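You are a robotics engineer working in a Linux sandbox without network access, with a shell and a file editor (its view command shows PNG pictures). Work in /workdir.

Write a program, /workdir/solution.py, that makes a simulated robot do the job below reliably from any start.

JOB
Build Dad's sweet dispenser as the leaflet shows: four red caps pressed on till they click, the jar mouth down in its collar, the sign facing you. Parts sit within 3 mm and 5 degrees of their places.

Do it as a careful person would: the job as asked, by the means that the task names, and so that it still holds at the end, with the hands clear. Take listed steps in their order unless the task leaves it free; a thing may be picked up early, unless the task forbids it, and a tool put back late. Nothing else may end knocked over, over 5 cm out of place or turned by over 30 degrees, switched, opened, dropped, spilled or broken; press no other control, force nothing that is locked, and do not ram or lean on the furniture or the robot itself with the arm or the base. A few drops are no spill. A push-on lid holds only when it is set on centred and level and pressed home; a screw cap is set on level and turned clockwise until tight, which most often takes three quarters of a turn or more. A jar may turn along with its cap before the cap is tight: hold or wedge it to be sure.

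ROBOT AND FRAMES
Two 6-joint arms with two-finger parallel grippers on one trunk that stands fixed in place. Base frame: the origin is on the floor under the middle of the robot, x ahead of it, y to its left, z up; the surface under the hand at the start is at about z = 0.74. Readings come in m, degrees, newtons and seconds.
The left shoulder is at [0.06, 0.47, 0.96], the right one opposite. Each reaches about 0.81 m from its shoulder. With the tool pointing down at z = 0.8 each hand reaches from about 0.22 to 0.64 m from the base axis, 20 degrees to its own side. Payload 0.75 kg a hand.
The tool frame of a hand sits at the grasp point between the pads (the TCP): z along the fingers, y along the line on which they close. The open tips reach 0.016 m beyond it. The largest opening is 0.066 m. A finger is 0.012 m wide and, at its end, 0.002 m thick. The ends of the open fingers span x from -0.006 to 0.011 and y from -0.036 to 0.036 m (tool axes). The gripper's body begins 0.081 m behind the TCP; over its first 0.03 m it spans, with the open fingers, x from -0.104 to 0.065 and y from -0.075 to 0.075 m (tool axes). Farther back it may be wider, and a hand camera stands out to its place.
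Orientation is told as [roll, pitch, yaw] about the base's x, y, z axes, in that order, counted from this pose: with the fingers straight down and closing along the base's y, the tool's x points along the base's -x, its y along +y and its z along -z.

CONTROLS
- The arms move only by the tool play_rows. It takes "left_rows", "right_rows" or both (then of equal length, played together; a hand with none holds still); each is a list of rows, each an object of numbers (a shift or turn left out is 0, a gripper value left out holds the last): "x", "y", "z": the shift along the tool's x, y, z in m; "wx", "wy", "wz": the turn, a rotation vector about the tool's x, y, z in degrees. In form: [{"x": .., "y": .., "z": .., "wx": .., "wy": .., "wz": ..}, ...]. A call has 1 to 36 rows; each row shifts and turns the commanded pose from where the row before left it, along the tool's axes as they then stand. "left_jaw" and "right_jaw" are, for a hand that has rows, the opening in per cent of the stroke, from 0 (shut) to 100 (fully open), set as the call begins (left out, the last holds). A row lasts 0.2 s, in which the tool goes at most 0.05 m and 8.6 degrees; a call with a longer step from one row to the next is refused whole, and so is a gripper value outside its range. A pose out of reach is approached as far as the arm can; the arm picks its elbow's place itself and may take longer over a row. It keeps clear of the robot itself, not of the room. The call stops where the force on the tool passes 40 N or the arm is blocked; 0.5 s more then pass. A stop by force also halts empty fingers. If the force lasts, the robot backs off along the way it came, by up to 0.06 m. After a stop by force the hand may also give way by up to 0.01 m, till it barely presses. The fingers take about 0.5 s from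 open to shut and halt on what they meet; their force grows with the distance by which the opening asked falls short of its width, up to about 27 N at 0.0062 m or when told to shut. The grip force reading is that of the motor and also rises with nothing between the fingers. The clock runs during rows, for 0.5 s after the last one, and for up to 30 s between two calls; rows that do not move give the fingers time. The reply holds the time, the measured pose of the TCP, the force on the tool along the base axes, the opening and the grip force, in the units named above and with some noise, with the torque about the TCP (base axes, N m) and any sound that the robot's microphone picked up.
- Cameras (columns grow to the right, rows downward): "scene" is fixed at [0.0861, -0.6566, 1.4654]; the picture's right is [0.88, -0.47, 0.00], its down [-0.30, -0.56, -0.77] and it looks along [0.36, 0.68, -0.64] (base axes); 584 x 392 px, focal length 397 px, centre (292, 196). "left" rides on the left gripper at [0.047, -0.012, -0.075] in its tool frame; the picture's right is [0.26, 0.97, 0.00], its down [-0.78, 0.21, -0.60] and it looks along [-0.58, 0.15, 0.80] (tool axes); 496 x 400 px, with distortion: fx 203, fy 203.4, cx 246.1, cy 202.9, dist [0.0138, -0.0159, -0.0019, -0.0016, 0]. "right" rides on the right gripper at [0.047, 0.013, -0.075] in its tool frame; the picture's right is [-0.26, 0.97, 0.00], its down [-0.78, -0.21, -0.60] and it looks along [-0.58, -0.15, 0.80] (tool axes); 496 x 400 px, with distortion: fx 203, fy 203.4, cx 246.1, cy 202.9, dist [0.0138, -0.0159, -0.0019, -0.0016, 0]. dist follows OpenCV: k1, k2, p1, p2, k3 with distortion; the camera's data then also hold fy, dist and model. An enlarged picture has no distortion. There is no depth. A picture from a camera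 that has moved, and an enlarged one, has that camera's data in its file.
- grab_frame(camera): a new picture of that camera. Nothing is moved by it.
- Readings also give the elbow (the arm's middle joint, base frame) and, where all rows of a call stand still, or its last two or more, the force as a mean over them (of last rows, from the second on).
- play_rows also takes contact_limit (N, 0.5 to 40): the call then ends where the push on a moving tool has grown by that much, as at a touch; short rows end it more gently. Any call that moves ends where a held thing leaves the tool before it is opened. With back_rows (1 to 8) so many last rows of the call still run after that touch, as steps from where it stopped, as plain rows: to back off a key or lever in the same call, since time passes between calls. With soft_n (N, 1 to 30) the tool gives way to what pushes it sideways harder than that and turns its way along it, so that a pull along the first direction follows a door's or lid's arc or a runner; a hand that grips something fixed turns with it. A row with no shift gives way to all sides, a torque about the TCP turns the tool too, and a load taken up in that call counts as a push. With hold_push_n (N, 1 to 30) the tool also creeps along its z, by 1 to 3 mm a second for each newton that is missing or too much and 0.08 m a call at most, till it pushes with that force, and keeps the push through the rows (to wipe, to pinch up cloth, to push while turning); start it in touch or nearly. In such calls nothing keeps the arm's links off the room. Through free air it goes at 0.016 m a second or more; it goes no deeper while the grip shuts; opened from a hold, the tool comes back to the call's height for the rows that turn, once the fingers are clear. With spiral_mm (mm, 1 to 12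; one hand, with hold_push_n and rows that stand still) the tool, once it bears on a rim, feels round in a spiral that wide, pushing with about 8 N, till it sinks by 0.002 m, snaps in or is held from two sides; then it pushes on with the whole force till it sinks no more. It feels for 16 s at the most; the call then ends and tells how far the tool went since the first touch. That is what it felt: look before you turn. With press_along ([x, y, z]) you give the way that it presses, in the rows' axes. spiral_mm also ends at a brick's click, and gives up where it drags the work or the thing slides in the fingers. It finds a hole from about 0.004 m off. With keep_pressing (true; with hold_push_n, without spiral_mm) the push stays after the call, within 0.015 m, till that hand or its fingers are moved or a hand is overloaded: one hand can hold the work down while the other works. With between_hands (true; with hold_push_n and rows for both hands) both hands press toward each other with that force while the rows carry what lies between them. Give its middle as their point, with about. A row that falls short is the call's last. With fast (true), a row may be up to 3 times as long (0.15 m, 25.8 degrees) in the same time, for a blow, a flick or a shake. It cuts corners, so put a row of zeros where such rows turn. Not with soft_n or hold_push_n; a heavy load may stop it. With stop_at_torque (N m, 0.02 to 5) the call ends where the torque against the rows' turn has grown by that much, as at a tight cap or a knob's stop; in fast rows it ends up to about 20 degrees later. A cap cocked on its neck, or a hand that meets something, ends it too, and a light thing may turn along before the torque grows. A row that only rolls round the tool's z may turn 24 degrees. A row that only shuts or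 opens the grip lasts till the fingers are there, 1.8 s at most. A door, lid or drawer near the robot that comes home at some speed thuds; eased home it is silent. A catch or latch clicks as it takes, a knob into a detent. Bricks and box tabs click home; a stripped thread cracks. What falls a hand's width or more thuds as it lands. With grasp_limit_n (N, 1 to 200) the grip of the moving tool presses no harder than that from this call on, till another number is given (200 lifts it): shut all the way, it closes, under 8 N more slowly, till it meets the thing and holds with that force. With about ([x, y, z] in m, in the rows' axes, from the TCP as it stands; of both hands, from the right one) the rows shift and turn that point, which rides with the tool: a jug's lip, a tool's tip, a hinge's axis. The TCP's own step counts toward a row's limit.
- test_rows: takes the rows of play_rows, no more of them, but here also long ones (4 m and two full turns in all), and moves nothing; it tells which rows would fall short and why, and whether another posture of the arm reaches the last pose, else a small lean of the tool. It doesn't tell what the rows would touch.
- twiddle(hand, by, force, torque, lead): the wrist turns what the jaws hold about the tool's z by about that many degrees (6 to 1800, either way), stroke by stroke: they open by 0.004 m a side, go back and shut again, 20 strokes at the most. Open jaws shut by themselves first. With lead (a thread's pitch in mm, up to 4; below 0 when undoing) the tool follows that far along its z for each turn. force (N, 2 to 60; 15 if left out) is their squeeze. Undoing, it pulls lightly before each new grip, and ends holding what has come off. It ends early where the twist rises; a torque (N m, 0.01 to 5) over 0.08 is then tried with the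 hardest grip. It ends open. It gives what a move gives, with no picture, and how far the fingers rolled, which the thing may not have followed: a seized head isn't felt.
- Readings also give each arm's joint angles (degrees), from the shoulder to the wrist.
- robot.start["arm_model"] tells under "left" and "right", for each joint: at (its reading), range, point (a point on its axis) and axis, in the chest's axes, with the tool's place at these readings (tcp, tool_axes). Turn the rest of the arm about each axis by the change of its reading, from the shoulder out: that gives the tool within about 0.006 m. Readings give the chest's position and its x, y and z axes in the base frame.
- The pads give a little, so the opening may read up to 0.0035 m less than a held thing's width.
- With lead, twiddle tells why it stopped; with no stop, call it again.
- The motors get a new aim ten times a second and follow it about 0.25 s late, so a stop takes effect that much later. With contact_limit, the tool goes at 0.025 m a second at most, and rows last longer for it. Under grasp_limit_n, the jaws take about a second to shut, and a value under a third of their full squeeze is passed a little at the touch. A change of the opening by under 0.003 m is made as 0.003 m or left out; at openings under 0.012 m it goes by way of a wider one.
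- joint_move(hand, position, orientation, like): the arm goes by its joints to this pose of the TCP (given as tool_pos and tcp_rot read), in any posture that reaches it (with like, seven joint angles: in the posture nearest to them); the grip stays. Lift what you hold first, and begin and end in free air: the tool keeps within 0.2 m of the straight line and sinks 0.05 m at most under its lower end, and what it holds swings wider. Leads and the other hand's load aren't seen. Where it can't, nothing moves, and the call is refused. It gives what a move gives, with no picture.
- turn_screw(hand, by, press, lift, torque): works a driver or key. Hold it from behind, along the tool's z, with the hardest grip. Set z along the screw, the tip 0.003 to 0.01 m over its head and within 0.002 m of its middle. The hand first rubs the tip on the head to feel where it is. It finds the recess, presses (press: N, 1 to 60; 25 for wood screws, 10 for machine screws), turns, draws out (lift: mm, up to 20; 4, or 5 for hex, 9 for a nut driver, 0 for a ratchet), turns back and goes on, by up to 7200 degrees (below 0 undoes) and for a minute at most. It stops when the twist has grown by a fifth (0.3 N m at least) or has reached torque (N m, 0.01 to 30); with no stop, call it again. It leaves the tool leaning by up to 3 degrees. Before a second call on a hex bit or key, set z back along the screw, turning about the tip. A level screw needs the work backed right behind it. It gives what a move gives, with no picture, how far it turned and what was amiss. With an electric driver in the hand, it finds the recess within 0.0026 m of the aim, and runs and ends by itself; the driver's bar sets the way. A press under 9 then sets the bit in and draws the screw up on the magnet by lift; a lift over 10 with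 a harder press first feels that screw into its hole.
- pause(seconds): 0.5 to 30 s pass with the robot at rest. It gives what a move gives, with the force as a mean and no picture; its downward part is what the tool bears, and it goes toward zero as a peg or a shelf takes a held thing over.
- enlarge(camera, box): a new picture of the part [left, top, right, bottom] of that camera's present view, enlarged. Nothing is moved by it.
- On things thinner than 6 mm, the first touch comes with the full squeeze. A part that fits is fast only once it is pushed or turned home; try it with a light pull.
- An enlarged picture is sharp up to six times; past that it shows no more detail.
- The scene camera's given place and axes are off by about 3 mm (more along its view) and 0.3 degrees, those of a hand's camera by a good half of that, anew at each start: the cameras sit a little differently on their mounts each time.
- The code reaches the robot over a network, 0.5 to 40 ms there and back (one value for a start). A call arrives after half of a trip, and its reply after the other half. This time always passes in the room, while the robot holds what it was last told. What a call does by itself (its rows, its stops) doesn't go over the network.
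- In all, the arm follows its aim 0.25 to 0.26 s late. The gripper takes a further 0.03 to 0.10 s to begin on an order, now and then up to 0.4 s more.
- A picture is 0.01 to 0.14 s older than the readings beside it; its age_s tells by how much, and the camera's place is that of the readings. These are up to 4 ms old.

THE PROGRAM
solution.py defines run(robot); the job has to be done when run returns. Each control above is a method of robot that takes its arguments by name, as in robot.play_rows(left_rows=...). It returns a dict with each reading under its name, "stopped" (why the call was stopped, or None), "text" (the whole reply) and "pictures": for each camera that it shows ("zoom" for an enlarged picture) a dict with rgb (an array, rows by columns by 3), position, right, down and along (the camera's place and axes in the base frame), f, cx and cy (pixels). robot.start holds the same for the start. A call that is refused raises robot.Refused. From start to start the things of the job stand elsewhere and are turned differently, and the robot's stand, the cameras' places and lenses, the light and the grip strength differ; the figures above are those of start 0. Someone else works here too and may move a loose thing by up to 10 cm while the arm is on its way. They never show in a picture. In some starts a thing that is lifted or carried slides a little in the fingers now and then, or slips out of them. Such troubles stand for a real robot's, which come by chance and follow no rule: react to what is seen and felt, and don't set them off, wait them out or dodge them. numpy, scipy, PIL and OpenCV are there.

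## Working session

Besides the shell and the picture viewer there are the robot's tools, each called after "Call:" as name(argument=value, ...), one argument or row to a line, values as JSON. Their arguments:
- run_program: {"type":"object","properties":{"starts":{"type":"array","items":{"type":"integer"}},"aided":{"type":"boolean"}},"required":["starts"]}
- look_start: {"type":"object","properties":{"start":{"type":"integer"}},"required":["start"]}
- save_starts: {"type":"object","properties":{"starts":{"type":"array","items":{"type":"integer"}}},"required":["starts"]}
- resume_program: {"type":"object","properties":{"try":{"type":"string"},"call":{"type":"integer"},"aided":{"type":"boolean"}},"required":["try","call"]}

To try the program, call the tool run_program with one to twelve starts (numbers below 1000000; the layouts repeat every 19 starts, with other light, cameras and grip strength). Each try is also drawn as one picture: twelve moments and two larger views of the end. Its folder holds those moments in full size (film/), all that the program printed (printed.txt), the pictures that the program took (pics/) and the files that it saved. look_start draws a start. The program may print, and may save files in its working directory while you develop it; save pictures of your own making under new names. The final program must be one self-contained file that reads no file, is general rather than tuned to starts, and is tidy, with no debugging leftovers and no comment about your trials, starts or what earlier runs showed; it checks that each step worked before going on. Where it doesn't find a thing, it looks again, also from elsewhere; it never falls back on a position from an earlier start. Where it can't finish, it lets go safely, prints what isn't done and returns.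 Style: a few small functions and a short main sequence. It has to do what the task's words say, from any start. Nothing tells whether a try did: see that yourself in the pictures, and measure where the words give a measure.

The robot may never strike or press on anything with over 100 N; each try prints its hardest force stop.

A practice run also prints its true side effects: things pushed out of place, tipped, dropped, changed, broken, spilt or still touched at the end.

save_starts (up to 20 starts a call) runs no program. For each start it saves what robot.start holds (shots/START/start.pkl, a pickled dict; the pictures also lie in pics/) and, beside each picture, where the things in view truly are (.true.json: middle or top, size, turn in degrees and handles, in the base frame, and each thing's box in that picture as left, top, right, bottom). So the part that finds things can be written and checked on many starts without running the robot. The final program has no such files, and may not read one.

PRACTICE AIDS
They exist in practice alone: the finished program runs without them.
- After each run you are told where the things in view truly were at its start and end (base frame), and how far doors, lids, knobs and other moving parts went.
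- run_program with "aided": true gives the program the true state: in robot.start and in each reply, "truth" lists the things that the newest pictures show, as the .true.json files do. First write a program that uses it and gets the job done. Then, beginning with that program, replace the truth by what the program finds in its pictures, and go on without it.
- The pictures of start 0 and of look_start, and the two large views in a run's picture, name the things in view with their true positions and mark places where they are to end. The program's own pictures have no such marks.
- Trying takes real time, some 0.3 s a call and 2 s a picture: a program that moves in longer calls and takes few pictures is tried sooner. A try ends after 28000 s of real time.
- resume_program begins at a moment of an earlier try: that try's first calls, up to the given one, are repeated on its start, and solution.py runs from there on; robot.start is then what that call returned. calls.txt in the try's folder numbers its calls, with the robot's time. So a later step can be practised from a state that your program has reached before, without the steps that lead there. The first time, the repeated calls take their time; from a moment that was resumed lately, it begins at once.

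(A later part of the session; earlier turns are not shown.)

```bash
cd /workdir && cat src/p3_arm.py src/p4_see.py
```

```text
# ------------------------------------------------------------------------------------ arms

LINKS = [((0, 0, 0), Z), ((0, 0, 0), Y), ((60, 0, 300), Y), ((0, 0, 0), Z), ((0, 0, 300), Y), ((0, 0, 0), Z)]
UPPER_ARM, FOREARM, HAND = np.hypot(60, 300), 300.0, 199.7
JOINT_LOW, JOINT_HIGH = np.array([-150, -60, 33, -150, 15, -170]), np.array([150, 80, 160, 150, 121, 170])
SLACK = np.array([0.28, 0.7, 0.4, 0, 0, 0.2])
STIFFNESS = np.array([43, 265, 227, 28, 40, 20]) * 1000 * np.pi / 180
DOWN = pose(turn=(0, 180, 0))
FULL_GAP, FINEST = 66.0, 5.0
PAD, TIP = np.array([3.0, 0, 11]), np.array([3.0, 0, 16])


class Stuck(Exception):
    """A step that cannot be done as planned; it may name a thing that has to be looked for."""

    def __init__(self, why, thing=None):
        super().__init__(why)
        self.thing = thing


def frames(joints):
    """Poses of the six joints and of the tool, from the shoulder."""
    T, out = np.eye(4), []
    for (shift, axis), turn in zip(LINKS, joints):
        T = T @ pose(shift, axis * turn)
        out.append(T)
    return out + [T @ pose((0, 0, HAND))]


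def joints_for(T):
    """Joint angles for a tool pose given from the shoulder; out of reach the arm comes out straight."""
    wrist = T[:3, 3] - HAND * T[:3, 2]
    d = np.clip(norm(wrist), 50, UPPER_ARM + FOREARM - 1e-6)
    waist, crook = np.degrees(np.arctan2(wrist[1], wrist[0])), np.degrees(np.arctan2(60, 300))
    upper = angle(wrist, Z) - np.degrees(np.arccos((UPPER_ARM**2 + d**2 - FOREARM**2) / (2 * UPPER_ARM * d)))
    bend = np.degrees(np.arccos((d**2 - UPPER_ARM**2 - FOREARM**2) / (2 * UPPER_ARM * FOREARM)))
    R = (pose(turn=Z * waist) @ pose(turn=Y * (upper + bend)))[:3, :3].T @ T[:3, :3]
    hand = np.degrees([np.arctan2(R[1, 2], R[0, 2]), np.arccos(np.clip(R[2, 2], -1, 1)), np.arctan2(R[2, 1], -R[2, 0])])
    return np.r_[waist, upper - crook, bend + crook, hand]


def joint_room(joints):
    """How far the joints are from the nearest limit; the elbow's limit is the stretched arm."""
    return min((joints - JOINT_LOW).min(), (JOINT_HIGH - joints).min())


def finger_corners(side):
    """One finger with its pad at y = 0."""
    rings = [box((-1.5, 8.4), (0, 1.5), (16, 16)), box((-22, 21), (5.5, 22.5), (-40, -40)),
             box(27, (6, 27), (-57, -50)), box(18, (6, 27), (-75, -75))]
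    return np.vstack(rings) * [1, side, 1]


FINGERS = {side: Shape([finger_corners(side)], step=6) for side in (-1, 1)}
PALM = Shape([box(28, 75, (-102, -76)), box((28, 66), 30, (-102, -70)), box((-125, -28), 24, (-142, -95)),
              box(36, 45, (-215, -102))], step=14)
LOWER_ARM = Shape([box(36, 40, (0, 325))], step=25)


def camera_pose(picture):
    T = np.eye(4)
    T[:3, :3] = Rotation.from_matrix(np.c_[picture["right"], picture["down"], picture["along"]]).as_matrix()
    T[:3, 3] = 1000 * np.asarray(picture["position"])
    return T


def rows_through(T, poses):
    """Rows from a pose through further ones, as finely as the robot takes them, and the pose at which they end."""
    rows = []
    for end in poses:
        step = six(inv(T) @ end)
        step = np.r_[step[:3].round(1), step[3:].round(2)]
        rows.append(dict(zip(("x", "y", "z", "wx", "wy", "wz"), (step / np.repeat([1000, 1], 3)).round(4).tolist())))
        T = T @ from_six(step)
    return rows, T


def in_steps(start, end, pace):
    """Joint vectors from after start to end, with the tool going at most pace mm from one to the next."""
    count, excess = 0, 2
    while excess > 1:
        count = int(count * excess) + 1
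        path = [start + (end - start) * k / count for k in range(count + 1)]
        poses = [frames(q)[-1] for q in path]
        steps = np.array([six(inv(A) @ B) for A, B in zip(poses, poses[1:])])
        excess = max(norm(steps[:, :3]).max() / pace, norm(steps[:, 3:]).max() / min(8.2, pace / 2.5))
    return path[1:]


class Arm(Node):
    """One arm. Its pose is where the tool truly is: the readings, put right by the errors found so far.

    The errors are offsets of the joints, of the camera's mount and of the shoulder, six values each.
    A joint trails its command by its droop, and by its slack to the side from which it came.
    """

    ERROR_SPREAD = np.array([1.5, 1.5, 1.5, 5, 5, 5, 2, 2, 2, 0.2, 0.2, 0.2, 6, 6, 6, 0.3, 0.3, 0.3])

    def __init__(self, robot, name):
        super().__init__()
        self.robot, self.name, self.side = robot, name, 1 if name == "left" else -1
        self.shoulder = pose((60, 470 * self.side, 960))
        self.errors, self.other, self.spare = np.zeros(18), None, np.eye(4)
        self.clicked = self.watching = self.creeping = False
        self.load, self.grip, self.hold = None, None, Node(pose(PAD), self)
        self.read(robot.start)
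        self.command, self.goal = self.told_joints, self.told_joints
        self.droop, self.slack, self.heading = np.zeros(6), SLACK, np.zeros(6)
        self.lens = robot.start["pictures"][name]
        self.mount = inv(self.told) @ camera_pose(self.lens)

    def read(self, reply):
        T = pose(1000 * np.array(reply[self.name + "_tool_pos"]))
        T[:3, :3] = Rotation.from_euler("xyz", reply[self.name + "_tcp_rot"], degrees=True).as_matrix()
        self.reply, self.gap = reply, 1000 * reply[self.name + "_finger_gap"]
        self.set_told(T @ DOWN)

    def set_told(self, told):
        self.told, self.told_joints = told, joints_for(inv(self.shoulder) @ told)
        self.joints = self.told_joints + self.errors[:6]
        self.root = self.shoulder @ from_six(self.errors[12:])
        self.local = self.tool_at(self.joints)

    @property
    def eye(self):
        """The camera's pose in the tool's frame."""
        return from_six(self.errors[6:12]) @ self.mount

    def camera_for(self, told_joints, errors):
        tool = self.shoulder @ from_six(errors[12:]) @ frames(told_joints + errors[:6])[-1]
        return tool @ from_six(errors[6:12]) @ self.mount

    def tool_at(self, joints):
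        return self.root @ frames(joints)[-1]

    def solve(self, T):
        return joints_for(inv(self.root) @ T)

    def room(self, T):
        return joint_room(self.solve(T) - self.errors[:6])

    def fingers(self, T, gap):
        return [(FINGERS[side], T @ pose((0, side * gap / 2, 0))) for side in (-1, 1)]

    def body(self, joints, gap):
        """Shapes and poses of the fingers, the palm and the forearm."""
        links = frames(joints)
        T = self.root @ links[-1]
        return self.fingers(T, gap) + [(PALM, T), (LOWER_ARM, self.root @ links[3])]

    @property
    def carried(self):
        """The load's pose in the tool's frame."""
        return self.hold.local @ self.load.local

    @property
    def bound_for(self):
        """The pose at which the last command would leave the tool if nothing held it back."""
        return self.tool_at(self.goal + self.errors[:6])

    def jacobian(self, point):
        """How a point on the tool shifts, and the tool turns, for each degree of each joint."""
        links = [self.root @ T for T in frames(self.joints)]
        axes = [(T[:3, :3] @ axis, T[:3, 3]) for T, (_, axis) in zip(links, LINKS)]
        return np.array([np.r_[np.radians(np.cross(axis, point - at)), axis] for axis, at in axes]).T

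    def play(self, commands, **options):
        """Send the arm through these commanded joint angles, one set a row."""
        self.watching = self.creeping = False
        for first in range(0, len(commands), 36):
            rows, end = rows_through(frames(self.command)[-1] @ self.spare, [frames(q)[-1] for q in commands[first:first + 36]])
            try:
                self.read(self.robot.play_rows(**{self.name + "_rows": rows}, **options))
            except self.robot.Refused as refusal:
                self.goal = self.told_joints
                raise Stuck("a move of the %s arm was refused: %s" % (self.name, refusal))
            self.command, self.spare = commands[first:first + 36][-1], inv(frames(commands[first:first + 36][-1])[-1]) @ end
            self.clicked |= "snap" in self.reply["text"] or "click" in self.reply["text"]
            if self.reply["stopped"]:
                self.command, self.goal, self.heading = self.told_joints, self.told_joints, np.zeros(6)
                raise Stuck("the %s arm was stopped: %s" % (self.name, self.reply["stopped"]))

    def commands_for(self, path, pace):
        """Commands that take the arm through a list of joint vectors, at most pace mm a row."""
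        commands, self.heading = [self.command], np.zeros(6)
        for end in (q - self.errors[:6] for q in path):
            moves = np.abs(end - self.goal) > 0.03
            self.heading = np.where(moves, np.sign(end - self.goal), self.heading)
            lead = np.where(moves, self.droop + self.slack * self.heading, commands[-1] - self.goal)
            commands += in_steps(self.command, self.goal + lead, 40) if len(commands) == 1 else []
            commands += in_steps(commands[-1], end + lead, pace)
            self.goal = end
        return commands[1:]

    def follow(self, path, pace, free=True):
        """Go through a list of joint vectors and come to rest. In free air, learn from where the arm ends."""
        far, commands = np.abs(path[-1] - self.joints).max() > 4, self.commands_for(path, pace)
        self.play(commands + commands[-1:] * (4 if pace > 20 else 2))
        if free:
            self.learn(far)

    def learn(self, far=False):
        """Learn how the joints trail, and count further moves from where the arm has got to. For free air only."""
        lag = self.command - self.told_joints - self.droop
        surprise = lag - np.where(self.heading != 0, self.slack * self.heading, np.clip(lag, -self.slack, self.slack))
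        slack = np.clip(self.slack + (not far) * 0.3 * surprise * self.heading, 0.6 * SLACK, 1.8 * SLACK)
        droop = self.droop + surprise * (1 if far else np.where(SLACK > 0, 0.3, 0.5))
        self.slack, self.droop = slack, np.clip(droop, -3, 3)
        self.command = self.command - (droop - self.droop)
        self.goal = np.where(SLACK > 0, self.told_joints, self.command - self.droop)

    def slide(self, T, pace=15.0, free=True):
        """Go straight to a tool pose."""
        start = self.bound_for
        step = six(inv(start) @ T)
        count = int(max(norm(step[:3]) / 15, norm(step[3:]) / 6)) + 1
        self.follow([self.solve(between(start, T, (k + 1) / count)) for k in range(count)], pace, free)

    def creep(self, point, step, sweeps, level):
        """Shift a point on the tool a little and turn the tool (six values), sweeping it about by one (x, y) a row.

        The wrist and the sinking shoulder do this, as the other joints stick when they turn back; those join in
        only to keep the tool level.
        """
        J, start, move = self.jacobian(point), self.command.copy(), np.zeros(6)
        if not self.creeping:
            start[:3] -= (0.6 * self.slack * np.where(np.arange(6) == 1, 2 * np.minimum(self.heading, 0), self.heading))[:3]
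        ways, joints = (range(6), range(6)) if level else ([0, 1, 2, 5], [1, 3, 4, 5])
        move[joints] = np.linalg.solve(J[np.ix_(ways, joints)], step[ways])
        path = np.linspace(start, start + move, len(sweeps))
        path[:, 3:] += sweeps @ np.linalg.inv(J[[0, 1, 5], 3:])[:, :2].T
        self.play(list(path) + [start + move] * 2)
        self.goal, self.creeping = np.where(SLACK > 0, self.told_joints, self.command - self.droop), True

    def press(self, T, point, force):
        """Aim at a tool pose, and so far beyond it that a point which is held back pushes with this force."""
        self.follow([self.solve(T) + force @ np.degrees(self.jacobian(point)[:3]) / STIFFNESS], 4, False)

    def relax(self):
        """Stop pressing on whatever holds the arm back."""
        self.play(in_steps(self.command, self.told_joints + self.droop, 15) + [self.told_joints + self.droop] * 2)
        self.goal, self.heading = self.told_joints, np.zeros(6)

    def jaw(self, gap):
        self.play([self.command] * 3, **{self.name + "_jaw": float(np.clip(100 * gap / FULL_GAP, 0, 100))})

    def picture(self, points=None, margin=1.15):
        """An enlarged picture of the hand's camera that holds these points, with at most FINEST pixels a mm."""
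        size, centre = np.array(self.lens["rgb"].shape[1::-1], float), np.array([self.lens["cx"], self.lens["cy"]])
        low, high = np.zeros(2), size
        if points is not None:
            P = apply(inv(self.pose @ self.eye), points)
            pixels = np.clip(self.lens["f"] * P[:, :2] / np.maximum(P[:, 2:], 10) + centre, 0, size)
            least = max(1 / 6, self.lens["f"] / (FINEST * max(P[:, 2].min(), 10)))
            half = size / 2 * min(max((margin * np.ptp(pixels, axis=0) / size).max(), least), 1)
            middle = np.clip((pixels.min(0) + pixels.max(0)) / 2, half, size - half)
            low, high = middle - half, middle + half
        data = self.robot.enlarge(camera=self.name, box=np.r_[low, high].round(1).tolist())["pictures"]["zoom"]
        self.set_told(camera_pose(data) @ inv(self.mount))
        return View(data, self)

# ------------------------------------------------------------------------------------ pictures

HEADINGS, TRUST = 12, 20


class View(Node):
    """A picture without distortion from a hand's camera; its pose is the camera's."""

    def __init__(self, data, arm):
        super().__init__(arm.pose @ arm.eye)
        self.rgb, self.f, self.centre = data["rgb"], data["f"], np.array([data["cx"], data["cy"]]) - 0.5
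        self.size, self.told_joints = np.array(self.rgb.shape[1::-1]), arm.told_joints
        self.fingers = [(shape, inv(self.pose) @ T) for shape, T in arm.fingers(arm.pose, arm.gap)]
        self.other_arm = [(shape, inv(self.pose) @ T) for shape, T in arm.other.body(arm.other.joints, arm.other.gap)]
        self.logs = np.log(cv2.GaussianBlur(self.rgb.astype(np.float32), (0, 0), 1.5) + 6)
        self.tone = cv2.GaussianBlur(np.sqrt(self.rgb.astype(np.float32)) * 16, (0, 0), 0.8)

    def project(self, points):
        """Pixels of points that are given in the camera's frame."""
        return self.f * points[..., :2] / np.maximum(points[..., 2:], 1.0) + self.centre

    def inside(self, pixels, margin=3):
        return ((pixels > margin) & (pixels < self.size - 1 - margin)).all(-1)

    def normals(self, points, along):
        """Unit normals of edges in the picture, and their pixels for each mm of length."""
        tangent = self.project(points + 0.1 * along) - self.project(points - 0.1 * along)
        size = norm(tangent) + 1e-9
        return tangent[:, ::-1] * [1, -1] / size[:, None], size / 0.2

    def shows(self, points, blockers):
        """Which points of the camera's frame are hidden neither by a finger nor by one of these things."""
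        seen = self.inside(self.project(points)) & (points[:, 2] > 10)
        covers = [(shape, T, 1.0) for shape, T in self.fingers] + [(shape, T, 2.5) for shape, T in self.other_arm]
        covers += [(t.shape, inv(self.pose) @ t.pose, -0.3 if t.seat is not None else -2.5) for t in blockers]
        for shape, T, grow in covers:
            middle = apply(T, shape.middle)
            near = seen & (norm(np.cross(points, middle)) < (shape.radius + 2) * norm(points))
            if near.any():
                seen[near] = ~shape.hides(inv(T)[:3, 3], apply(inv(T), points[near]), grow)
        return seen

    def edges_near(self, pixels, normals, reach):
        """Offsets and strengths of the colour steps across each pixel."""
        s = np.arange(-reach - 2, reach + 2.1, 1.0)
        profile = 0
        for t in (-2, -1, 0, 1, 2):
            at = ((pixels + t * normals[:, ::-1] * [1, -1])[:, None] + s[:, None] * normals[:, None]).astype(np.float32)
            profile = profile + cv2.remap(self.tone, at[..., 0], at[..., 1], cv2.INTER_LINEAR, None, cv2.BORDER_REPLICATE)
        step = norm(profile[:, 2:] - profile[:, :-2]) / 10
        left, mid, right = step[:, :-2], step[:, 1:-1], step[:, 2:]
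        offsets = s[2:-2] + np.clip(0.5 * (right - left) / np.maximum(2 * mid - left - right, 1e-6), -1, 1)
        return offsets, np.where((mid > left) & (mid >= right) & (mid > 1.5), mid, 0)

    def edge_maps(self, spread):
        """For each heading, how strong an edge of that heading lies within spread pixels."""
        gx, gy = cv2.Sobel(self.tone, -1, 1, 0) / 8, cv2.Sobel(self.tone, -1, 0, 1) / 8
        xx, yy, xy = [cv2.GaussianBlur(g.sum(2), (0, 0), 1.0) for g in (gx * gx, gy * gy, gx * gy)]
        power, heading = np.sqrt(np.hypot(xx - yy, 2 * xy)), np.arctan2(2 * xy, xx - yy) / 2
        power = np.maximum(power - 1, 0)
        disc = cv2.getStructuringElement(cv2.MORPH_ELLIPSE, (2 * int(spread) + 1,) * 2)
        maps = [cv2.dilate(power / (power + 3) * np.cos(heading - k * np.pi / HEADINGS) ** 16, disc) for k in range(HEADINGS)]
        return np.array([cv2.GaussianBlur(m, (0, 0), 0.3 + spread / 2) for m in maps])

    def tinted(self, thing):
        """How well the picture has a thing's colour where it stands."""
        pixels = self.project(apply(inv(self.pose) @ thing.pose, thing.kind.patches))
        u, v = pixels[self.inside(pixels)].round().astype(int).T
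        return thing.kind.colour(self.logs[v, u]).sum() / max(len(u), 1)

    def finger_mask(self):
        mask = np.zeros(self.rgb.shape[:2], np.uint8)
        for shape, T in self.fingers:
            points = apply(T, np.vstack([shape.points, shape.corners]))
            pixels = np.clip(self.project(points[points[:, 2] > 5]), -2e4, 2e4)
            cv2.fillConvexPoly(mask, cv2.convexHull(pixels.astype(np.int32)), 1)
        return mask > 0


class Edges:
    """The points on a thing's edges that a view shows."""

    def __init__(self, view, thing, others):
        self.view, self.thing = view, thing
        C = inv(view.pose) @ thing.pose
        ids = thing.shape.outline(inv(C)[:3, 3])
        blockers = [t for t in others if t is not thing and t.local is not None and not t.kind.clear]
        self.ids = ids[view.shows(apply(C, thing.shape.points[ids]), blockers)]

    def measure(self, blur):
        """Offsets to the nearest edges of the picture, their weights, and their gradients in the room."""
        view, shape = self.view, self.thing.shape
        C = inv(view.pose) @ self.thing.pose
        P = apply(C, shape.points[self.ids])
        normals, scale = view.normals(P, shape.along[self.ids] @ C[:3, :3].T)
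        self.pixels = view.project(P)
        offsets, strength = view.edges_near(self.pixels, normals, int(2.2 * blur + 2))
        merit = strength / (strength + 4) * np.exp(-offsets**2 / (2 * blur**2))
        best = (np.arange(len(P)), merit.argmax(1))
        self.share = np.minimum(shape.length[self.ids] * scale, 8) / 8
        self.support = np.clip(((strength * np.exp(-offsets**2 / 2.5)).max(1) - 1.3) / 2.2, 0, 1)
        gradient = np.c_[normals, -(normals * P[:, :2]).sum(1) / P[:, 2]] * view.f / P[:, 2:]
        return offsets[best], merit[best] * self.share, gradient @ view.pose[:3, :3].T


def agreement(edges):
    """The part of these model edges that the pictures bear out."""
    edges = [e for e in edges if len(e.ids) >= 5]
    for e in edges:
        e.measure(1.2)
    return float(sum((e.support * e.share).sum() for e in edges) / (sum(e.share.sum() for e in edges) + 1))


def fit(views, things, loose, others=(), blurs=(5, 4, 3, 2, 1.5, 1.2, 1.2)):
    """Move the loose nodes (node: six spreads) until the things' edges lie on those of the views.

    One thing in one view counts as TRUST measurements at most, as its errors go together. Gives the agreement.
    """
    nodes, moved = list(loose), np.zeros(6 * len(loose))
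    stiffness = np.concatenate([1 / np.square(loose[n]) for n in nodes])
    for stage, blur in enumerate(blurs):
        if stage % 3 == 0:
            edges = [Edges(v, t, list(others) or things) for v in views for t in things]
        H, g = np.diag(stiffness), -stiffness * moved
        for e in (e for e in edges if len(e.ids) >= 5):
            offsets, weights, gradient = e.measure(blur)
            points, J = apply(e.thing.pose, e.thing.shape.points[e.ids]), np.zeros((len(offsets), len(g)))
            for k, node in enumerate(nodes):
                sign, T = (node in e.thing.chain()) - (node is e.view), node.pose
                if sign:
                    lever = np.radians(np.cross(points - T[:3, 3], gradient))
                    J[:, 6 * k:6 * k + 6] = sign * np.c_[gradient @ T[:3, :3], lever @ T[:3, :3]]
            weights = weights / max(1.0, weights.sum() / TRUST) / max(1.0, blur / 1.5) ** 2
            H, g = H + J.T @ (J * weights[:, None]), g + J.T @ (weights * offsets)
        step = np.linalg.solve(H, g)
        moved += step
        for k, node in enumerate(nodes):
            node.local = node.local @ from_six(step[6 * k:6 * k + 6])
    return agreement(edges)


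def rank_poses(view, thing, turns, shifts, spread, count):
    """The poses, each one of the turns moved by one of the shifts, that suit the picture best."""
    maps, hidden, colour = view.edge_maps(spread), view.finger_mask(), thing.kind.colour(view.logs)
    shape, moves, found = thing.shape, (shifts @ view.pose[:3, :3]).astype(np.float32), []

    def mean_at(values, points, weights, moves):
        pixels = view.project(points.astype(np.float32)[None] + moves[:, None]) + 0.5
        u, v = [np.clip(pixels[..., k], 0, view.size[k] - 1).astype(int) for k in (0, 1)]
        seen = (view.inside(pixels) & ~hidden[v, u]) * weights
        return (values(v, u) * seen).sum(1) / np.maximum(seen.sum(1), 0.6 * weights.sum())

    for T in turns:
        C = inv(view.pose) @ T
        tinted = mean_at(lambda v, u: colour[v, u], apply(C, thing.kind.patches), np.ones(len(thing.kind.patches)), moves)
        kept = np.flatnonzero(tinted > 0.25)
        if len(kept):
            ids = shape.outline(inv(C)[:3, 3] - shifts[kept].mean(0) @ T[:3, :3], 160)
            P = apply(C, shape.points[ids])
            normals, scale = view.normals(P + moves[kept].mean(0), shape.along[ids] @ C[:3, :3].T)
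            heading = np.round(np.arctan2(normals[:, 1], normals[:, 0]) * HEADINGS / np.pi).astype(int) % HEADINGS
            score = mean_at(lambda v, u: maps[heading, v, u], P, shape.length[ids] * scale, moves[kept]) * (0.4 + 0.6 * tinted[kept])
            found += [(score[k], pose(shifts[kept[k]]) @ T) for k in np.argsort(-score)[:2]]
    return [T for _, T in sorted(found, key=lambda f: -f[0])[:count]]


def best_fit(view, thing, poses, spreads, others=()):
    """Fit a thing from each of these poses and leave it at the best; gives its agreement."""
    results = [(0.0, thing.local)]
    for T in poses:
        thing.put(T, thing.parent)
        results.append((fit([view], [thing], {thing: spreads}, others), thing.local))
    best, thing.local = max(results, key=lambda r: r[0])
    return best


def grid(reach, step):
    return np.array([(x, y, 0) for x in span(reach, step) for y in span(reach, step)], float)
```

```bash
cd /workdir && cat src/p5_plan.py
```

```text
# ------------------------------------------------------------------------------------ getting about

ROOMY = 18.0


class Bench:
    """The robot's arms and everything that stands before them."""

    def __init__(self, robot):
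        self.arms = [Arm(robot, "left"), Arm(robot, "right")]
        self.arms[0].other, self.arms[1].other = self.arms[::-1]
        self.base, self.parts = Thing("base", BASE), leaflet_parts()
        self.trays = [Thing("woodwork tray", WOODWORK_TRAY), Thing("fittings tray", FITTINGS_TRAY)]

    def tray_of(self, part):
        return self.trays[part.kind not in WOODWORK]

    def known(self):
        return [t for t in [self.base] + self.trays + self.parts if t.local is not None]

    def riding(self, root):
        """The base or a tray, and the parts that sit in it."""
        return [t for t in self.known() if root in t.chain()]

    def standing(self, but=()):
        """Shapes and poses of the things that no hand holds."""
        return [(t.shape, t.pose) for t in self.known() if t not in but and all(t is not a.load for a in self.arms)]

    def floor(self, points):
        """The height of the surface under each point."""
        heights = np.full(len(points), TABLE)
        for thing, half, top in [(t, (146, 141), TRAY_FLOOR) for t in self.trays] + [(self.base, (100, 85), BASE_THICK)]:
            if thing.local is not None:
                heights[(np.abs(apply(inv(thing.pose), points)[:, :2]) < half).all(1)] = TABLE + top
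        return heights

    def upright(self, part):
        """The pose in which a part would stand right under where it is."""
        height = self.floor(part.pose[None, :3, 3])[0] - part.shape.corners[:, 2].min()
        return flat(*part.pose[:2, 3], height, yaw_of(part.pose))

    def seats(self, part):
        """A part's place in the dispenser, in each turn that will do."""
        kind = part.kind
        return [Seat(part.seat @ pose(turn=Z * twin), self.base, kind.depth, HOSTS.get(kind, BASE)) for twin in kind.twins]

    def slots(self, part):
        """The places in a tray's rack that fit a part."""
        tray, yaws = self.tray_of(part), (0, 180) if part.kind is BOARD else (0,)
        return [Seat(flat(*slot, yaw), tray, RACK_DEPTH, tray.kind) for slot in RACK_SLOTS.get(part.kind, []) for yaw in yaws]

    def level_base(self):
        """Forget the slight tilt and height by which close looks make up for the errors of one posture."""
        self.base.put(flat(*self.base.pose[:2, 3], TABLE + BASE_THICK, yaw_of(self.base.pose)))


def clearance(moving, standing, enough=30.0):
    """The least distance between two lists of (shape, pose), and of the first from the table."""
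    least = min([enough] + [apply(A, a.corners)[:, 2].min() - TABLE for a, A in moving])
    for (a, A), (b, B) in itertools.product(moving, standing):
        if least > 0 and norm(apply(A, a.middle) - apply(B, b.middle)) - a.radius - b.radius < least:
            T = inv(A) @ B
            for one, points in ((a, apply(T, b.points)), (b, apply(inv(T), a.points))):
                points = points[norm(points - one.middle) < one.radius + least]
                least = min(least, one.distance(points).min()) if len(points) else least
    return least


def swept(arm, joints):
    """The arm's body and its load at these joint angles."""
    load = [(arm.load.shape, arm.tool_at(joints) @ arm.carried)] if arm.load else []
    return arm.body(joints, arm.gap) + load


def path_is_clear(arm, path, standing, margin):
    for a, b in zip(path, path[1:]):
        count = int(np.abs(b - a) @ [10, 10, 8, 4, 4, 2] / 30) + 1
        if any(clearance(swept(arm, a + (b - a) * k / count), standing, margin) < margin for k in range(1, count + 1)):
            return False
    return True


def obstacles(bench, arm):
    return bench.standing() + swept(arm.other, arm.other.joints)


def way_out(bench, arm, T):
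    """The pose, on a straight line from a tight place, at which the arm and its load have room."""
    standing = obstacles(bench, arm)
    sides = [pose(turn=Z * yaw)[:3, :3] @ unit(Z + 0.5 * X) for yaw in range(0, 360, 45)]
    best = (clearance(swept(arm, arm.solve(T)), standing, ROOMY), T)
    ways, least = [Z, -T[:3, 2]] + sides, 0.8 * best[0] - 0.3
    if best[0] < 0.5:
        ways, least = ways[:1 if arm.load else 2], -np.inf
    ways = [(0.0, way) for way in ways]
    for distance in range(8, 150, 8):
        if best[0] >= ROOMY:
            break
        poses = [(total, way, pose(distance * way) @ T) for total, way in ways]
        tried = [(clearance(swept(arm, arm.solve(P)), standing, ROOMY), total, way, P) for total, way, P in poses if arm.room(P) > 1]
        tried = sorted((t for t in tried if t[0] > least), key=lambda t: -t[0] - t[1])[:3]
        ways = [(total + room, way) for room, total, way, _ in tried]
        best = max([best] + [(room, P) for room, _, _, P in tried], key=lambda b: b[0])
    return best[1]


def travel(bench, arm, T):
    """Go to a roomy tool pose by the lowest way that keeps clear of everything."""
    ends, standing = [way_out(bench, arm, arm.pose), T], obstacles(bench, arm)
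    start, end = [arm.solve(E) for E in ends]
    margin = max(min(clearance(swept(arm, q), standing, ROOMY) for q in (start, end)) - 2, 2)
    for needed in (margin, margin / 2):
        for height in (0, 30, 60, 100, 150, 200, 260):
            level = min(E[2, 3] for E in ends) + height
            vias = [arm.solve(raised(E, level - E[2, 3])) for E in ends if level > E[2, 3]]
            path = [start] + [np.clip(via, JOINT_LOW, JOINT_HIGH) for via in vias] + [end]
            if path_is_clear(arm, path, standing, needed):
                return arm.follow(path, 25 if arm.load else 40)
    raise Stuck("no clear way for the %s arm" % arm.name)


def go_to(bench, arm, T):
    """Go to a tool pose, the last stretch in a straight line if it is a tight place."""
    outside = way_out(bench, arm, T)
    travel(bench, arm, outside)
    if outside is not T:
        arm.slide(T)


def park(bench, arm):
    T = flat(270, 430 * arm.side, 1120) @ DOWN
    if norm(arm.pose[:3, 3] - T[:3, 3]) > 30:
        travel(bench, arm, T)


def lookout(arm, point, distance, lean, sideways, roll):
    """The tool pose whose camera sees a point past the fingers, leaning towards the shoulder and sideways."""
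    away = point - arm.shoulder[:3, 3]
    T = flat(*point, np.degrees(np.arctan2(away[1], away[0]))) @ pose(turn=(sideways, -lean, 0)) @ DOWN
    return T @ pose((0, 0, -distance), Z * roll) @ pose(turn=Y * 16) @ pose(-arm.eye[:3, 3])


def go_and_see(bench, arm, point, distance, lean=15, sideways=0, roll=0):
    """Go to the lookout with the least added lean that the arm reaches; False if there is none."""
    for more in range(0, 45, 5):
        T = lookout(arm, np.asarray(point, float), distance, lean + more, sideways, roll)
        if arm.room(T) > 6 and clearance(arm.body(arm.solve(T), arm.gap), bench.standing()) > 25:
            travel(bench, arm, T)
            return True
    return False


# ------------------------------------------------------------------------------------ calibration

CALIBRATION_VIEWS = [(20, 0, 0), (10, 20, 70), (40, -10, 80), (15, -25, 10), (35, -20, -70), (5, 5, -85), (35, 25, -10)]


def solve_errors(bench, sightings):
    """Find both arms' errors and the base's place from camera poses seen from the base; gives the misfits."""
    def misfit(values):
        base, rows = flat(*values[:2], TABLE + BASE_THICK, values[2]), []
        for arm, told_joints, seen in sightings:
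            errors = values[3:].reshape(2, -1)[bench.arms.index(arm)]
            rows.append(six(inv(arm.camera_for(told_joints, errors)) @ base @ seen) / np.repeat([0.6, 0.13], 3))
        return np.r_[np.ravel(rows), values[3:] / np.tile(Arm.ERROR_SPREAD, 2)]

    guess = np.r_[bench.base.pose[:2, 3], yaw_of(bench.base.pose), bench.arms[0].errors, bench.arms[1].errors]
    values = least_squares(misfit, guess, loss="soft_l1", f_scale=2.0, max_nfev=25).x
    bench.base.put(flat(*values[:2], TABLE + BASE_THICK, values[2]))
    for arm, errors in zip(bench.arms, values[3:].reshape(2, -1)):
        arm.errors = errors
        arm.set_told(arm.told)
    return np.abs(misfit(values)[:6 * len(sightings)]).reshape(-1, 6).max(1)


def spot_base(bench, arm):
    """Find the base from high up, before the arm's errors are known."""
    base, top = bench.base, TABLE + BASE_THICK
    for x, y, roll in ((490, -20, 0), (490, -20, 60), (490, -120, -50), (490, 80, 20)):
        if go_and_see(bench, arm, (x, y, top), 400, 20, 0, roll):
            view = arm.picture(box(240, 240, 0) + (x, y, top), 1.0)
            turns = [flat(x, y, top, yaw) for yaw in range(0, 360, 6)]
            if best_fit(view, base, rank_poses(view, base, turns, grid(210, 6), 4, 8), (20, 20, 15, 4, 4, 5)) > 0.7:
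                return solve_errors(bench, [(arm, view.told_joints, inv(base.pose) @ view.pose)])
            base.local = None
    raise Stuck("the base is not to be seen")


def sight_base(bench, arm, reach):
    """A list with the camera's pose as seen from the base, or an empty one."""
    base, expected = bench.base, bench.base.pose
    view = arm.picture(base.corners, 1.1 + reach / 100)
    turns = [expected @ pose(turn=Z * yaw) for yaw in span(reach / 6, 2.5)]
    score = best_fit(view, base, rank_poses(view, base, turns, grid(reach, 2.5), 3, 3), (20, 20, 20, 5, 5, 5))
    score = min(score, fit([view], [base], {base: (20, 20, 20, 5, 5, 5)}))
    seen = inv(base.pose) @ view.pose
    base.put(expected)
    return [(arm, view.told_joints, seen)] if score > 0.75 else []


def calibrate(bench):
    """Look at the base from several sides with each hand, and work out the errors of the arms' readings."""
    for arm in bench.arms:
        park(bench, arm)
    spot_base(bench, bench.arms[0])
    sightings = []
    for arm in bench.arms:
        count = 0
        for k, (lean, sideways, roll) in enumerate(CALIBRATION_VIEWS * 2):
            if count < 7 and go_and_see(bench, arm, bench.base.middle, 270 + 4 * k, lean, sideways, roll):
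                sightings += sight_base(bench, arm, 50 if count < 2 else 20)
                misfits = solve_errors(bench, sightings) if sightings else []
                if count > 3 and max(misfits) > 4:
                    del sightings[np.argmax(misfits)]
                count = sum(s[0] is arm for s in sightings)
        if count < 5:
            raise Stuck("the %s arm could not be calibrated" % arm.name)
        park(bench, arm)
    return solve_errors(bench, sightings)


# ------------------------------------------------------------------------------------ finding things

STANDING = (6, 6, 1.5, 0.4, 0.4, 6)
NEARLY = (1.5, 1.5, 1, 0.3, 0.3, 1)
AT_REST = (2, 2, 1.5, 0.3, 0.3, 0.5)
WIDE = (18, 13, 10, 7, 5, 3, 2, 1.5, 1.2)
SURE, LIKELY = 0.62, 0.66


def spread_for(view, point, step):
    """How many pixels half a step at this point makes."""
    return max(2.0, 0.6 * step * view.f / apply(inv(view.pose), point)[2])


def is_taken(bench, thing):
    """Whether a part stands where another one is known to be."""
    return thing in bench.parts and any(t is not thing and t in bench.parts and norm(t.middle - thing.middle) < 11 for t in bench.known())


def shows_most(bench, view, thing):
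    whole = thing.shape.outline(apply(inv(thing.pose), view.pose[:3, 3]))
    return len(Edges(view, thing, [t for t in bench.known() if thing not in t.chain()]).ids) > 0.55 * len(whole)


def likeness(bench, views, thing):
    """How well the views bear out a thing where it stands; one view alone does not do."""
    T, scores = thing.pose, []
    for view in views:
        if shows_most(bench, view, thing):
            score = fit([view], [thing], {thing: NEARLY}, bench.known(), (2.5, 2, 1.5, 1.2))
            scores.append(score * min(1.0, 0.5 + view.tinted(thing)))
            thing.put(T)
    return sum(scores) / max(len(scores), 1.6)


def standing_poses(bench, view, thing, centre, reach):
    """The likeliest poses of a thing that stands anywhere within reach of a point."""
    step = np.clip(thing.shape.radius / 8, 2.5, 5)
    shifts = grid(reach, step)
    if thing in bench.parts:
        shifts[:, 2] = bench.floor(shifts + centre) - TABLE
        shifts = shifts[shifts[:, 0] + centre[0] < bench.tray_of(thing).pose[0, 3] + 165]
        for other in (t for t in bench.parts if t.local is not None and t is not thing):
            shifts = shifts[norm(shifts[:, :2] + centre[:2] - other.middle[:2]) > 14]
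    yaws = np.arange(0, 360 / len(thing.kind.twins), 15 if thing.kind.twins is ANY_TURN else 6)
    yaws = span(24, 3) - 90 if thing in bench.trays else yaws
    turns = [flat(*centre[:2], TABLE - thing.shape.corners[:, 2].min(), yaw) for yaw in yaws]
    return rank_poses(view, thing, turns, shifts, spread_for(view, centre, step), 3)


def guesses(bench, views, thing, centre, reach):
    """Lists of (view, pose) to try, each with the likeness it needs: in the rack, where last seen, and anywhere."""
    if thing in bench.parts and bench.tray_of(thing).local is None:
        return
    if thing.kind in RACK_SLOTS:
        yield itertools.product(views, [slot.pose for slot in bench.slots(thing)]), LIKELY - 0.14 * thing.kind.clear
    if thing.local is not None:
        yield itertools.product(views, [thing.pose]), LIKELY
    if thing.kind not in SHEETS:
        yield [(view, T) for view in views for T in standing_poses(bench, view, thing, centre, reach)], LIKELY


def find(bench, views, thing, centre, reach):
    """Find a thing in the views of a place; False, with its pose as it was, unless they bear one out."""
    before = thing.local, thing.parent
    for tries, needed in guesses(bench, views, thing, centre, reach):
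        fitted, scored = [], [(0.0, None)]
        for view, T in tries:
            thing.put(T)
            if not is_taken(bench, thing) and shows_most(bench, view, thing):
                fitted.append((fit([view], [thing], {thing: STANDING}, bench.known()), thing.pose))
        for _, T in sorted(fitted, key=lambda f: -f[0])[:4]:
            thing.put(T)
            scored.append((likeness(bench, views, thing), T))
        score, T = max(scored, key=lambda s: s[0])
        note("  find", thing.name, "%.2f" % score, T is not None and six(T), np.array([s[0] for s in scored]) * 10)
        if score > needed:
            racked = [slot for slot in bench.slots(thing) if norm(six(inv(slot.pose) @ T)) < 7]
            thing.put(*((racked[0].pose, racked[0].parent) if racked else (T,)))
            return True
        thing.local, thing.parent = before
    return False


def views_of(bench, arm, centre, reach):
    """Pictures of a place on the table from three sides."""
    views = []
    for sideways, roll in ((15, 35), (-15, -35), (0, 85), (0, 0), (0, -85)):
        if len(views) < 3 and go_and_see(bench, arm, centre, 150 + 1.3 * reach, 12, sideways * arm.side, roll * arm.side):
            views.append(arm.picture(rod(reach, 0, 40, centre), 1.0))
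    return views


def find_at(bench, centre, reach, things):
    """Look for things round a point; gives those that are not there."""
    arm = min(bench.arms, key=lambda arm: (arm.load is not None, -arm.side * centre[1]))
    park(bench, arm.other)
    views = views_of(bench, arm, np.r_[centre[:2], TABLE], reach)
    return [thing for thing in things if not find(bench, views, thing, np.r_[centre[:2], TABLE], reach)]


def search(bench, thing):
    """Look for a thing where it was last seen, and then all over the bench."""
    middle = np.mean([tray.pose[:3, 3] for tray in bench.trays], axis=0)
    near = (bench.tray_of(thing) if thing.local is None else thing).middle
    places = [middle + (x, y, 0) for y in (0, 200, -200, 400, -400) for x in (-80, 80)]
    for place in [near] + sorted(places, key=lambda place: norm(place - near)):
        if not find_at(bench, place, 225 if thing is bench.base else 140, [thing]):
            return
    raise Stuck("the %s is not to be found" % thing.name, thing)


def survey(bench):
    """Find the trays, the loose parts on them and the base."""
    middle = np.r_[np.mean([t.pose[:2, 3] for t in bench.known() if t not in bench.parts], axis=0), TABLE]
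    taken = bench.riding(bench.base) + [arm.load for arm in bench.arms]
    for tray, kinds, side in zip(bench.trays, (WOODWORK, FITTINGS), (1, -1)):
        parts = [part for kind in kinds for part in bench.parts if part.kind is kind and part not in taken]
        for shift in ((-15, 0, 0), (-60, -50 * side, 0), (-15, 60 * side, 0)):
            find_at(bench, (middle + (-50, 290 * side, 0) if tray.local is None else tray.middle) + shift, 225, [tray] + parts)
            parts = [part for part in parts if part.local is None]
            if tray.local is not None and not parts:
                break
        if tray.local is None:
            raise Stuck("the %s is not to be found" % tray.name)
    find_at(bench, np.mean([tray.middle for tray in bench.trays], axis=0), 225, [bench.base])


def look_again(bench, arm, thing, reach=14):
    """Refine a standing thing's pose from where the arm is; False if it is not there."""
    T, view = thing.pose, arm.picture(np.vstack([thing.corners + d for d in box(reach, reach, 0)]))
    if thing.kind.clear and thing.parent in bench.trays:
        return align(bench, view, thing.parent, thing.parent, AT_REST)
    turns = [T] if thing.kind.twins is ANY_TURN else [pose(T[:3, 3], Z * yaw) @ pose(-T[:3, 3]) @ T for yaw in span(reach, 3.5)]
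    poses = [T] + rank_poses(view, thing, turns, grid(reach, 1.5), spread_for(view, thing.middle, 1.5), 2)
    score = best_fit(view, thing, poses, STANDING, bench.known())
    note("  look", thing.name, score * 10, six(inv(T) @ thing.pose))
    if score < SURE:
        thing.put(T, thing.parent)
    return score >= SURE


def align(bench, view, root, node, spreads):
    """Move a node until a view shows the base or a tray, with what sits in it, in place; False if it is not seen."""
    results = [(SURE, node.local)]
    for blurs in (WIDE[3:], WIDE):
        if max(score for score, _ in results) < 0.85:
            node.local = results[0][1]
            things = [t for t in bench.riding(root) if not t.kind.clear]
            results.append((fit([view], things, {node: spreads}, bench.known(), blurs), node.local))
    score, node.local = max(results, key=lambda result: result[0])
    note("  align", np.array([r[0] for r in results[1:]]) * 10, six(inv(results[0][1]) @ node.local))
    return score > SURE
```

```bash
cd /workdir && cat src/p6_grip.py src/p8_main.py
```

```text
# ------------------------------------------------------------------------------------ planning grips

HOVER = 20.0


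class Grip:
    """A way to hold a part: the tool's pose in the part's frame, and the part's width between the pads."""

    def __init__(self, tool, width, rank):
        self.tool, self.width, self.rank = tool, width, rank


def all_grips(thing):
    """The grips on a thing that leave room for the palm; those that were tried before rank lower."""
    grips = []
    for rank, (point, axis, width) in enumerate(thing.kind.grips):
        for closing, lean in itertools.product((np.array(axis), -np.array(axis)), range(-50, 51, 10)):
            T = pose(point)
            T[:3, :3] = np.c_[np.cross(closing, -Z), closing, -Z]
            tool = T @ pose(turn=Y * lean) @ pose(-PAD)
            room = clearance([(PALM, raised(tool, 1000))], [(thing.shape, pose(Z * 1000))], 15) / 15
            tried = sum(norm(six(inv(tool) @ other)) < 16 for other in thing.grips_tried)
            if room > 0.3:
                grips.append(Grip(tool, width, (len(thing.kind.grips) < 9) * 0.2 * rank + 4 * (1 - room) ** 2 + 2 * tried))
    return grips


def backed(T, distance):
    return T @ pose((0, 0, -distance))


def stand_off(thing, T, tool):
    """How far to draw back along the tool until the tips are well above a thing that stands at T."""
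    return (apply(T, thing.shape.corners)[:, 2].max() + 22 - apply(tool, TIP)[2]) / max(-tool[2, 2], 0.6)


def strain(arm, tools, easy=62):
    """What these tool poses cost in lean and in stretch of the arm; infinite out of reach."""
    joints = [arm.solve(T) - arm.errors[:6] for T in tools]
    room, elbow = min(joint_room(q) for q in joints), min(q[2] for q in joints)
    if room < 3 or max(np.abs(q - joints[0]).max() for q in joints) > 60:
        return np.inf
    return (angle(tools[0][:3, 2], -Z) / 30) ** 2 + (max(0, easy - elbow) / 14) ** 2 + (max(0, 12 - room) / 8) ** 2


class Station:
    """Equally good poses at which a part is taken or left, and what that costs an arm with some grip."""

    def __init__(self, bench, thing, poses, lift, slack, easy=62):
        self.thing, self.poses, self.lift, self.slack, self.easy = thing, poses, lift, slack, easy
        self.standing, self.strains, self.crowdings = bench.standing([thing]), {}, {}

    def gap(self, grip):
        return min(FULL_GAP, grip.width + self.slack)

    def tools(self, grip, T):
        tool = T @ grip.tool
        return [tool, raised(tool, self.lift), backed(tool, stand_off(self.thing, T, tool))]

    def options(self, arm, grip):
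        """(strain, key, pose) for each pose, the easiest first."""
        options = []
        for T in self.poses:
            tool = T @ grip.tool
            key = (arm, (tool.round(2) + 0.0).tobytes())
            if key not in self.strains:
                self.strains[key] = strain(arm, self.tools(grip, T), self.easy) if tool[2, 2] < -0.55 else np.inf
            options.append((self.strains[key], key, T))
        return sorted(options, key=lambda option: option[0])

    def crowding(self, arm, grip, T):
        tool, lifted, away = self.tools(grip, T)
        both, cost = self.standing + [(self.thing.shape, T)], 0.0
        for at, near in ((tool, both), (between(tool, away, 0.4), both), (away, both), (lifted, self.standing)):
            body = arm.body(arm.solve(at), FULL_GAP if at is away else self.gap(grip))
            for shapes, standing, wanted in ((body[:2], near, min(5, self.slack / 2 - 0.5)), (body[2:], self.standing, 15)):
                share = clearance(shapes, standing, wanted) / wanted
                if share < 0.3:
                    return np.inf
                cost = max(cost, 4 * (1 - share) ** 2)
        return cost

    def cost(self, arm, grip, limit):
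        """The least cost under the limit, and the pose that has it."""
        best = (limit, None)
        for cost, key, T in self.options(arm, grip):
            if cost < best[0]:
                if key not in self.crowdings:
                    self.crowdings[key] = self.crowding(arm, grip, T)
                if cost + self.crowdings[key] < best[0]:
                    best = (cost + self.crowdings[key], T)
        return best


class Move:
    """One pick and put: which arm, which grip, and the part's pose at the end, which may be that of a seat."""

    def __init__(self, cost, arm=None, grip=None, target=None):
        self.cost, self.arm, self.grip, self.target, self.seat = cost, arm, grip, target, None


def best_move(arms, source, station, grips, limit=np.inf):
    """The cheapest move from one station (none for a part in hand) to another that costs less than the limit."""
    options, best = [], Move(limit)
    for arm, grip in itertools.product(arms, grips):
        least = grip.rank + (source.options(arm, grip)[0][0] if source else 0)
        if least < limit:
            options.append((least + station.options(arm, grip)[0][0], arm, grip))
    for least, arm, grip in sorted(options, key=lambda option: option[0]):
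        if least >= best.cost:
            break
        put, target = station.cost(arm, grip, best.cost - grip.rank)
        if target is not None:
            take, start = source.cost(arm, grip, best.cost - grip.rank - put) if source else (0, target)
            if start is not None:
                best = Move(take + put + grip.rank, arm, grip, target)
    return best


def free_spots(bench, part):
    """Poses near the middle of the bench at which a part can be put down with room round it."""
    shape, standing, spots = part.shape, bench.standing([part]), []
    foot = shape.corners[shape.corners[:, 2] < shape.corners[:, 2].min() + 12] * [1, 1, 0]
    wide = np.vstack([foot + 4 * np.sign(foot), foot / 2])
    for offset, yaw in itertools.product(grid(230, 18), (0, 90, 180, 270)[:4 // len(part.kind.twins) or 1]):
        T = bench.base.pose @ flat(*offset, yaw)
        T = flat(*T[:2, 3], 0, yaw_of(T))
        floors, under = bench.floor(apply(T, wide)), apply(flat(*offset, yaw), wide) - Z
        if np.ptp(floors) == 0 and offset[1] > -75 and (floors[0] < TABLE + BASE_THICK or BASE.shape.holds(under).all()):
            spots.append(raised(T, floors[0] - shape.corners[:, 2].min()))
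    spots.sort(key=lambda T: max(norm(T[:2, 3] - arm.shoulder[:2, 3]) for arm in bench.arms))
    return (T for T in spots if clearance([(shape, raised(T, 7))], standing, 6.5) > 6)


def plan_move(bench, part, regrip=False):
    """The next move of a part: to its seat, or else to a spot or a slot from which another grip takes it there."""
    holders, grips, seats = [arm for arm in bench.arms if arm.load is part], all_grips(part), bench.seats(part)
    arms, firsts = holders or bench.arms, [Grip(inv(arm.carried), arm.grip.width, 0) for arm in holders] or grips
    source = None if holders else Station(bench, part, [part.pose], 35, 16)
    places = Station(bench, part, [seat.pose for seat in seats], part.kind.depth + HOVER, 8, 85)
    best = best_move(arms, source, places, firsts)
    best.cost += 100 * (regrip and bool(holders))
    if best.cost > 12:
        drop = max([0] + [part.shape.corners[:, 2].min() + 4 - apply(inv(arm.carried), TIP)[2] for arm in holders])
        seats += bench.slots(part)
        slots = [slot.pose for slot in bench.slots(part) if all(norm(t.pose[:3, 3] - slot.pose[:3, 3]) > 9 for t in bench.riding(slot.parent))]
        for spot in slots if part.kind in SHEETS else itertools.islice(free_spots(bench, part), 24):
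            station = Station(bench, part, [spot], HOVER + RACK_DEPTH, 16)
            above = Station(bench, part, [raised(spot, drop)], HOVER, 16) if drop else station
            first = best_move(arms, source, above, firsts, best.cost - 4)
            second = best_move(bench.arms, station, places, grips, best.cost - 4 - first.cost) if first.arm else first
            if second.arm:
                best, best.cost = first, first.cost + second.cost + 4
    if best.arm is None:
        raise Stuck("no grip takes the %s to its place" % part.name)
    best.seat = next((seat for seat in seats if np.allclose(seat.pose, best.target)), None)
    return best


def base_goal(bench):
    """The base's pose at the front of the mat, square to the trays, and the middle of the gap between them."""
    left, right = [apply(tray.pose, (150 * side, -145, 0)) for tray, side in zip(bench.trays, (1, -1))]
    middle, play = (left + right) / 2, max(0, (left[1] - right[1]) / 2 - 113)
    yaw = np.mean([yaw_of(tray.pose) for tray in bench.trays])
    x, y = np.clip((385, 15), middle[:2] + (24, -play), middle[:2] + (62, play))
    return flat(x, y, TABLE + BASE_THICK, yaw), middle[1]


# ------------------------------------------------------------------------------------ the job


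def free_hands(bench):
    """After a mishap, take both hands up and away; gives the parts that have fallen from them."""
    fallen = []
    for arm in sorted(bench.arms, key=lambda a: a.pose[2, 3]):
        part = arm.load
        if part and arm.clicked:
            release(arm, 8, bench.seats(part)[0].pose, bench.base)
        elif part and arm.gap < arm.grip.width - 3.7:
            part.put(bench.upright(part))
            arm.load = None
            fallen.append(part)
        arm.relax()
        if arm.load is None and arm.gap < FULL_GAP - 3:
            arm.jaw(arm.gap + 10)
        arm.slide(way_out(bench, arm, arm.pose), 8)
        park(bench, arm)
        if arm.load is None:
            arm.jaw(FULL_GAP)
    return fallen


def persist(bench, step, *parts):
    """Do a step; after a mishap, look where things are now and try again."""
    trouble = None
    for attempt in range(6):
        try:
            if trouble:
                lost = free_hands(bench) + [t for t in [trouble.thing] if t]
                if attempt == 3:
                    survey(bench)
                for thing in lost:
                    search(bench, thing)
            return None if parts and parts[0].parent is bench.base else step(bench, *parts)
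        except Stuck as stuck:
            note("STUCK", stuck)
            trouble = stuck
    raise trouble


def run(robot):
    bench = Bench(robot)
    try:
        calibrate(bench)
        survey(bench)
        persist(bench, bring_base)
        for part in bench.parts:
            persist(bench, install, part)
    except Stuck as trouble:
        print("Stopped:", trouble)
    free_hands(bench)
```

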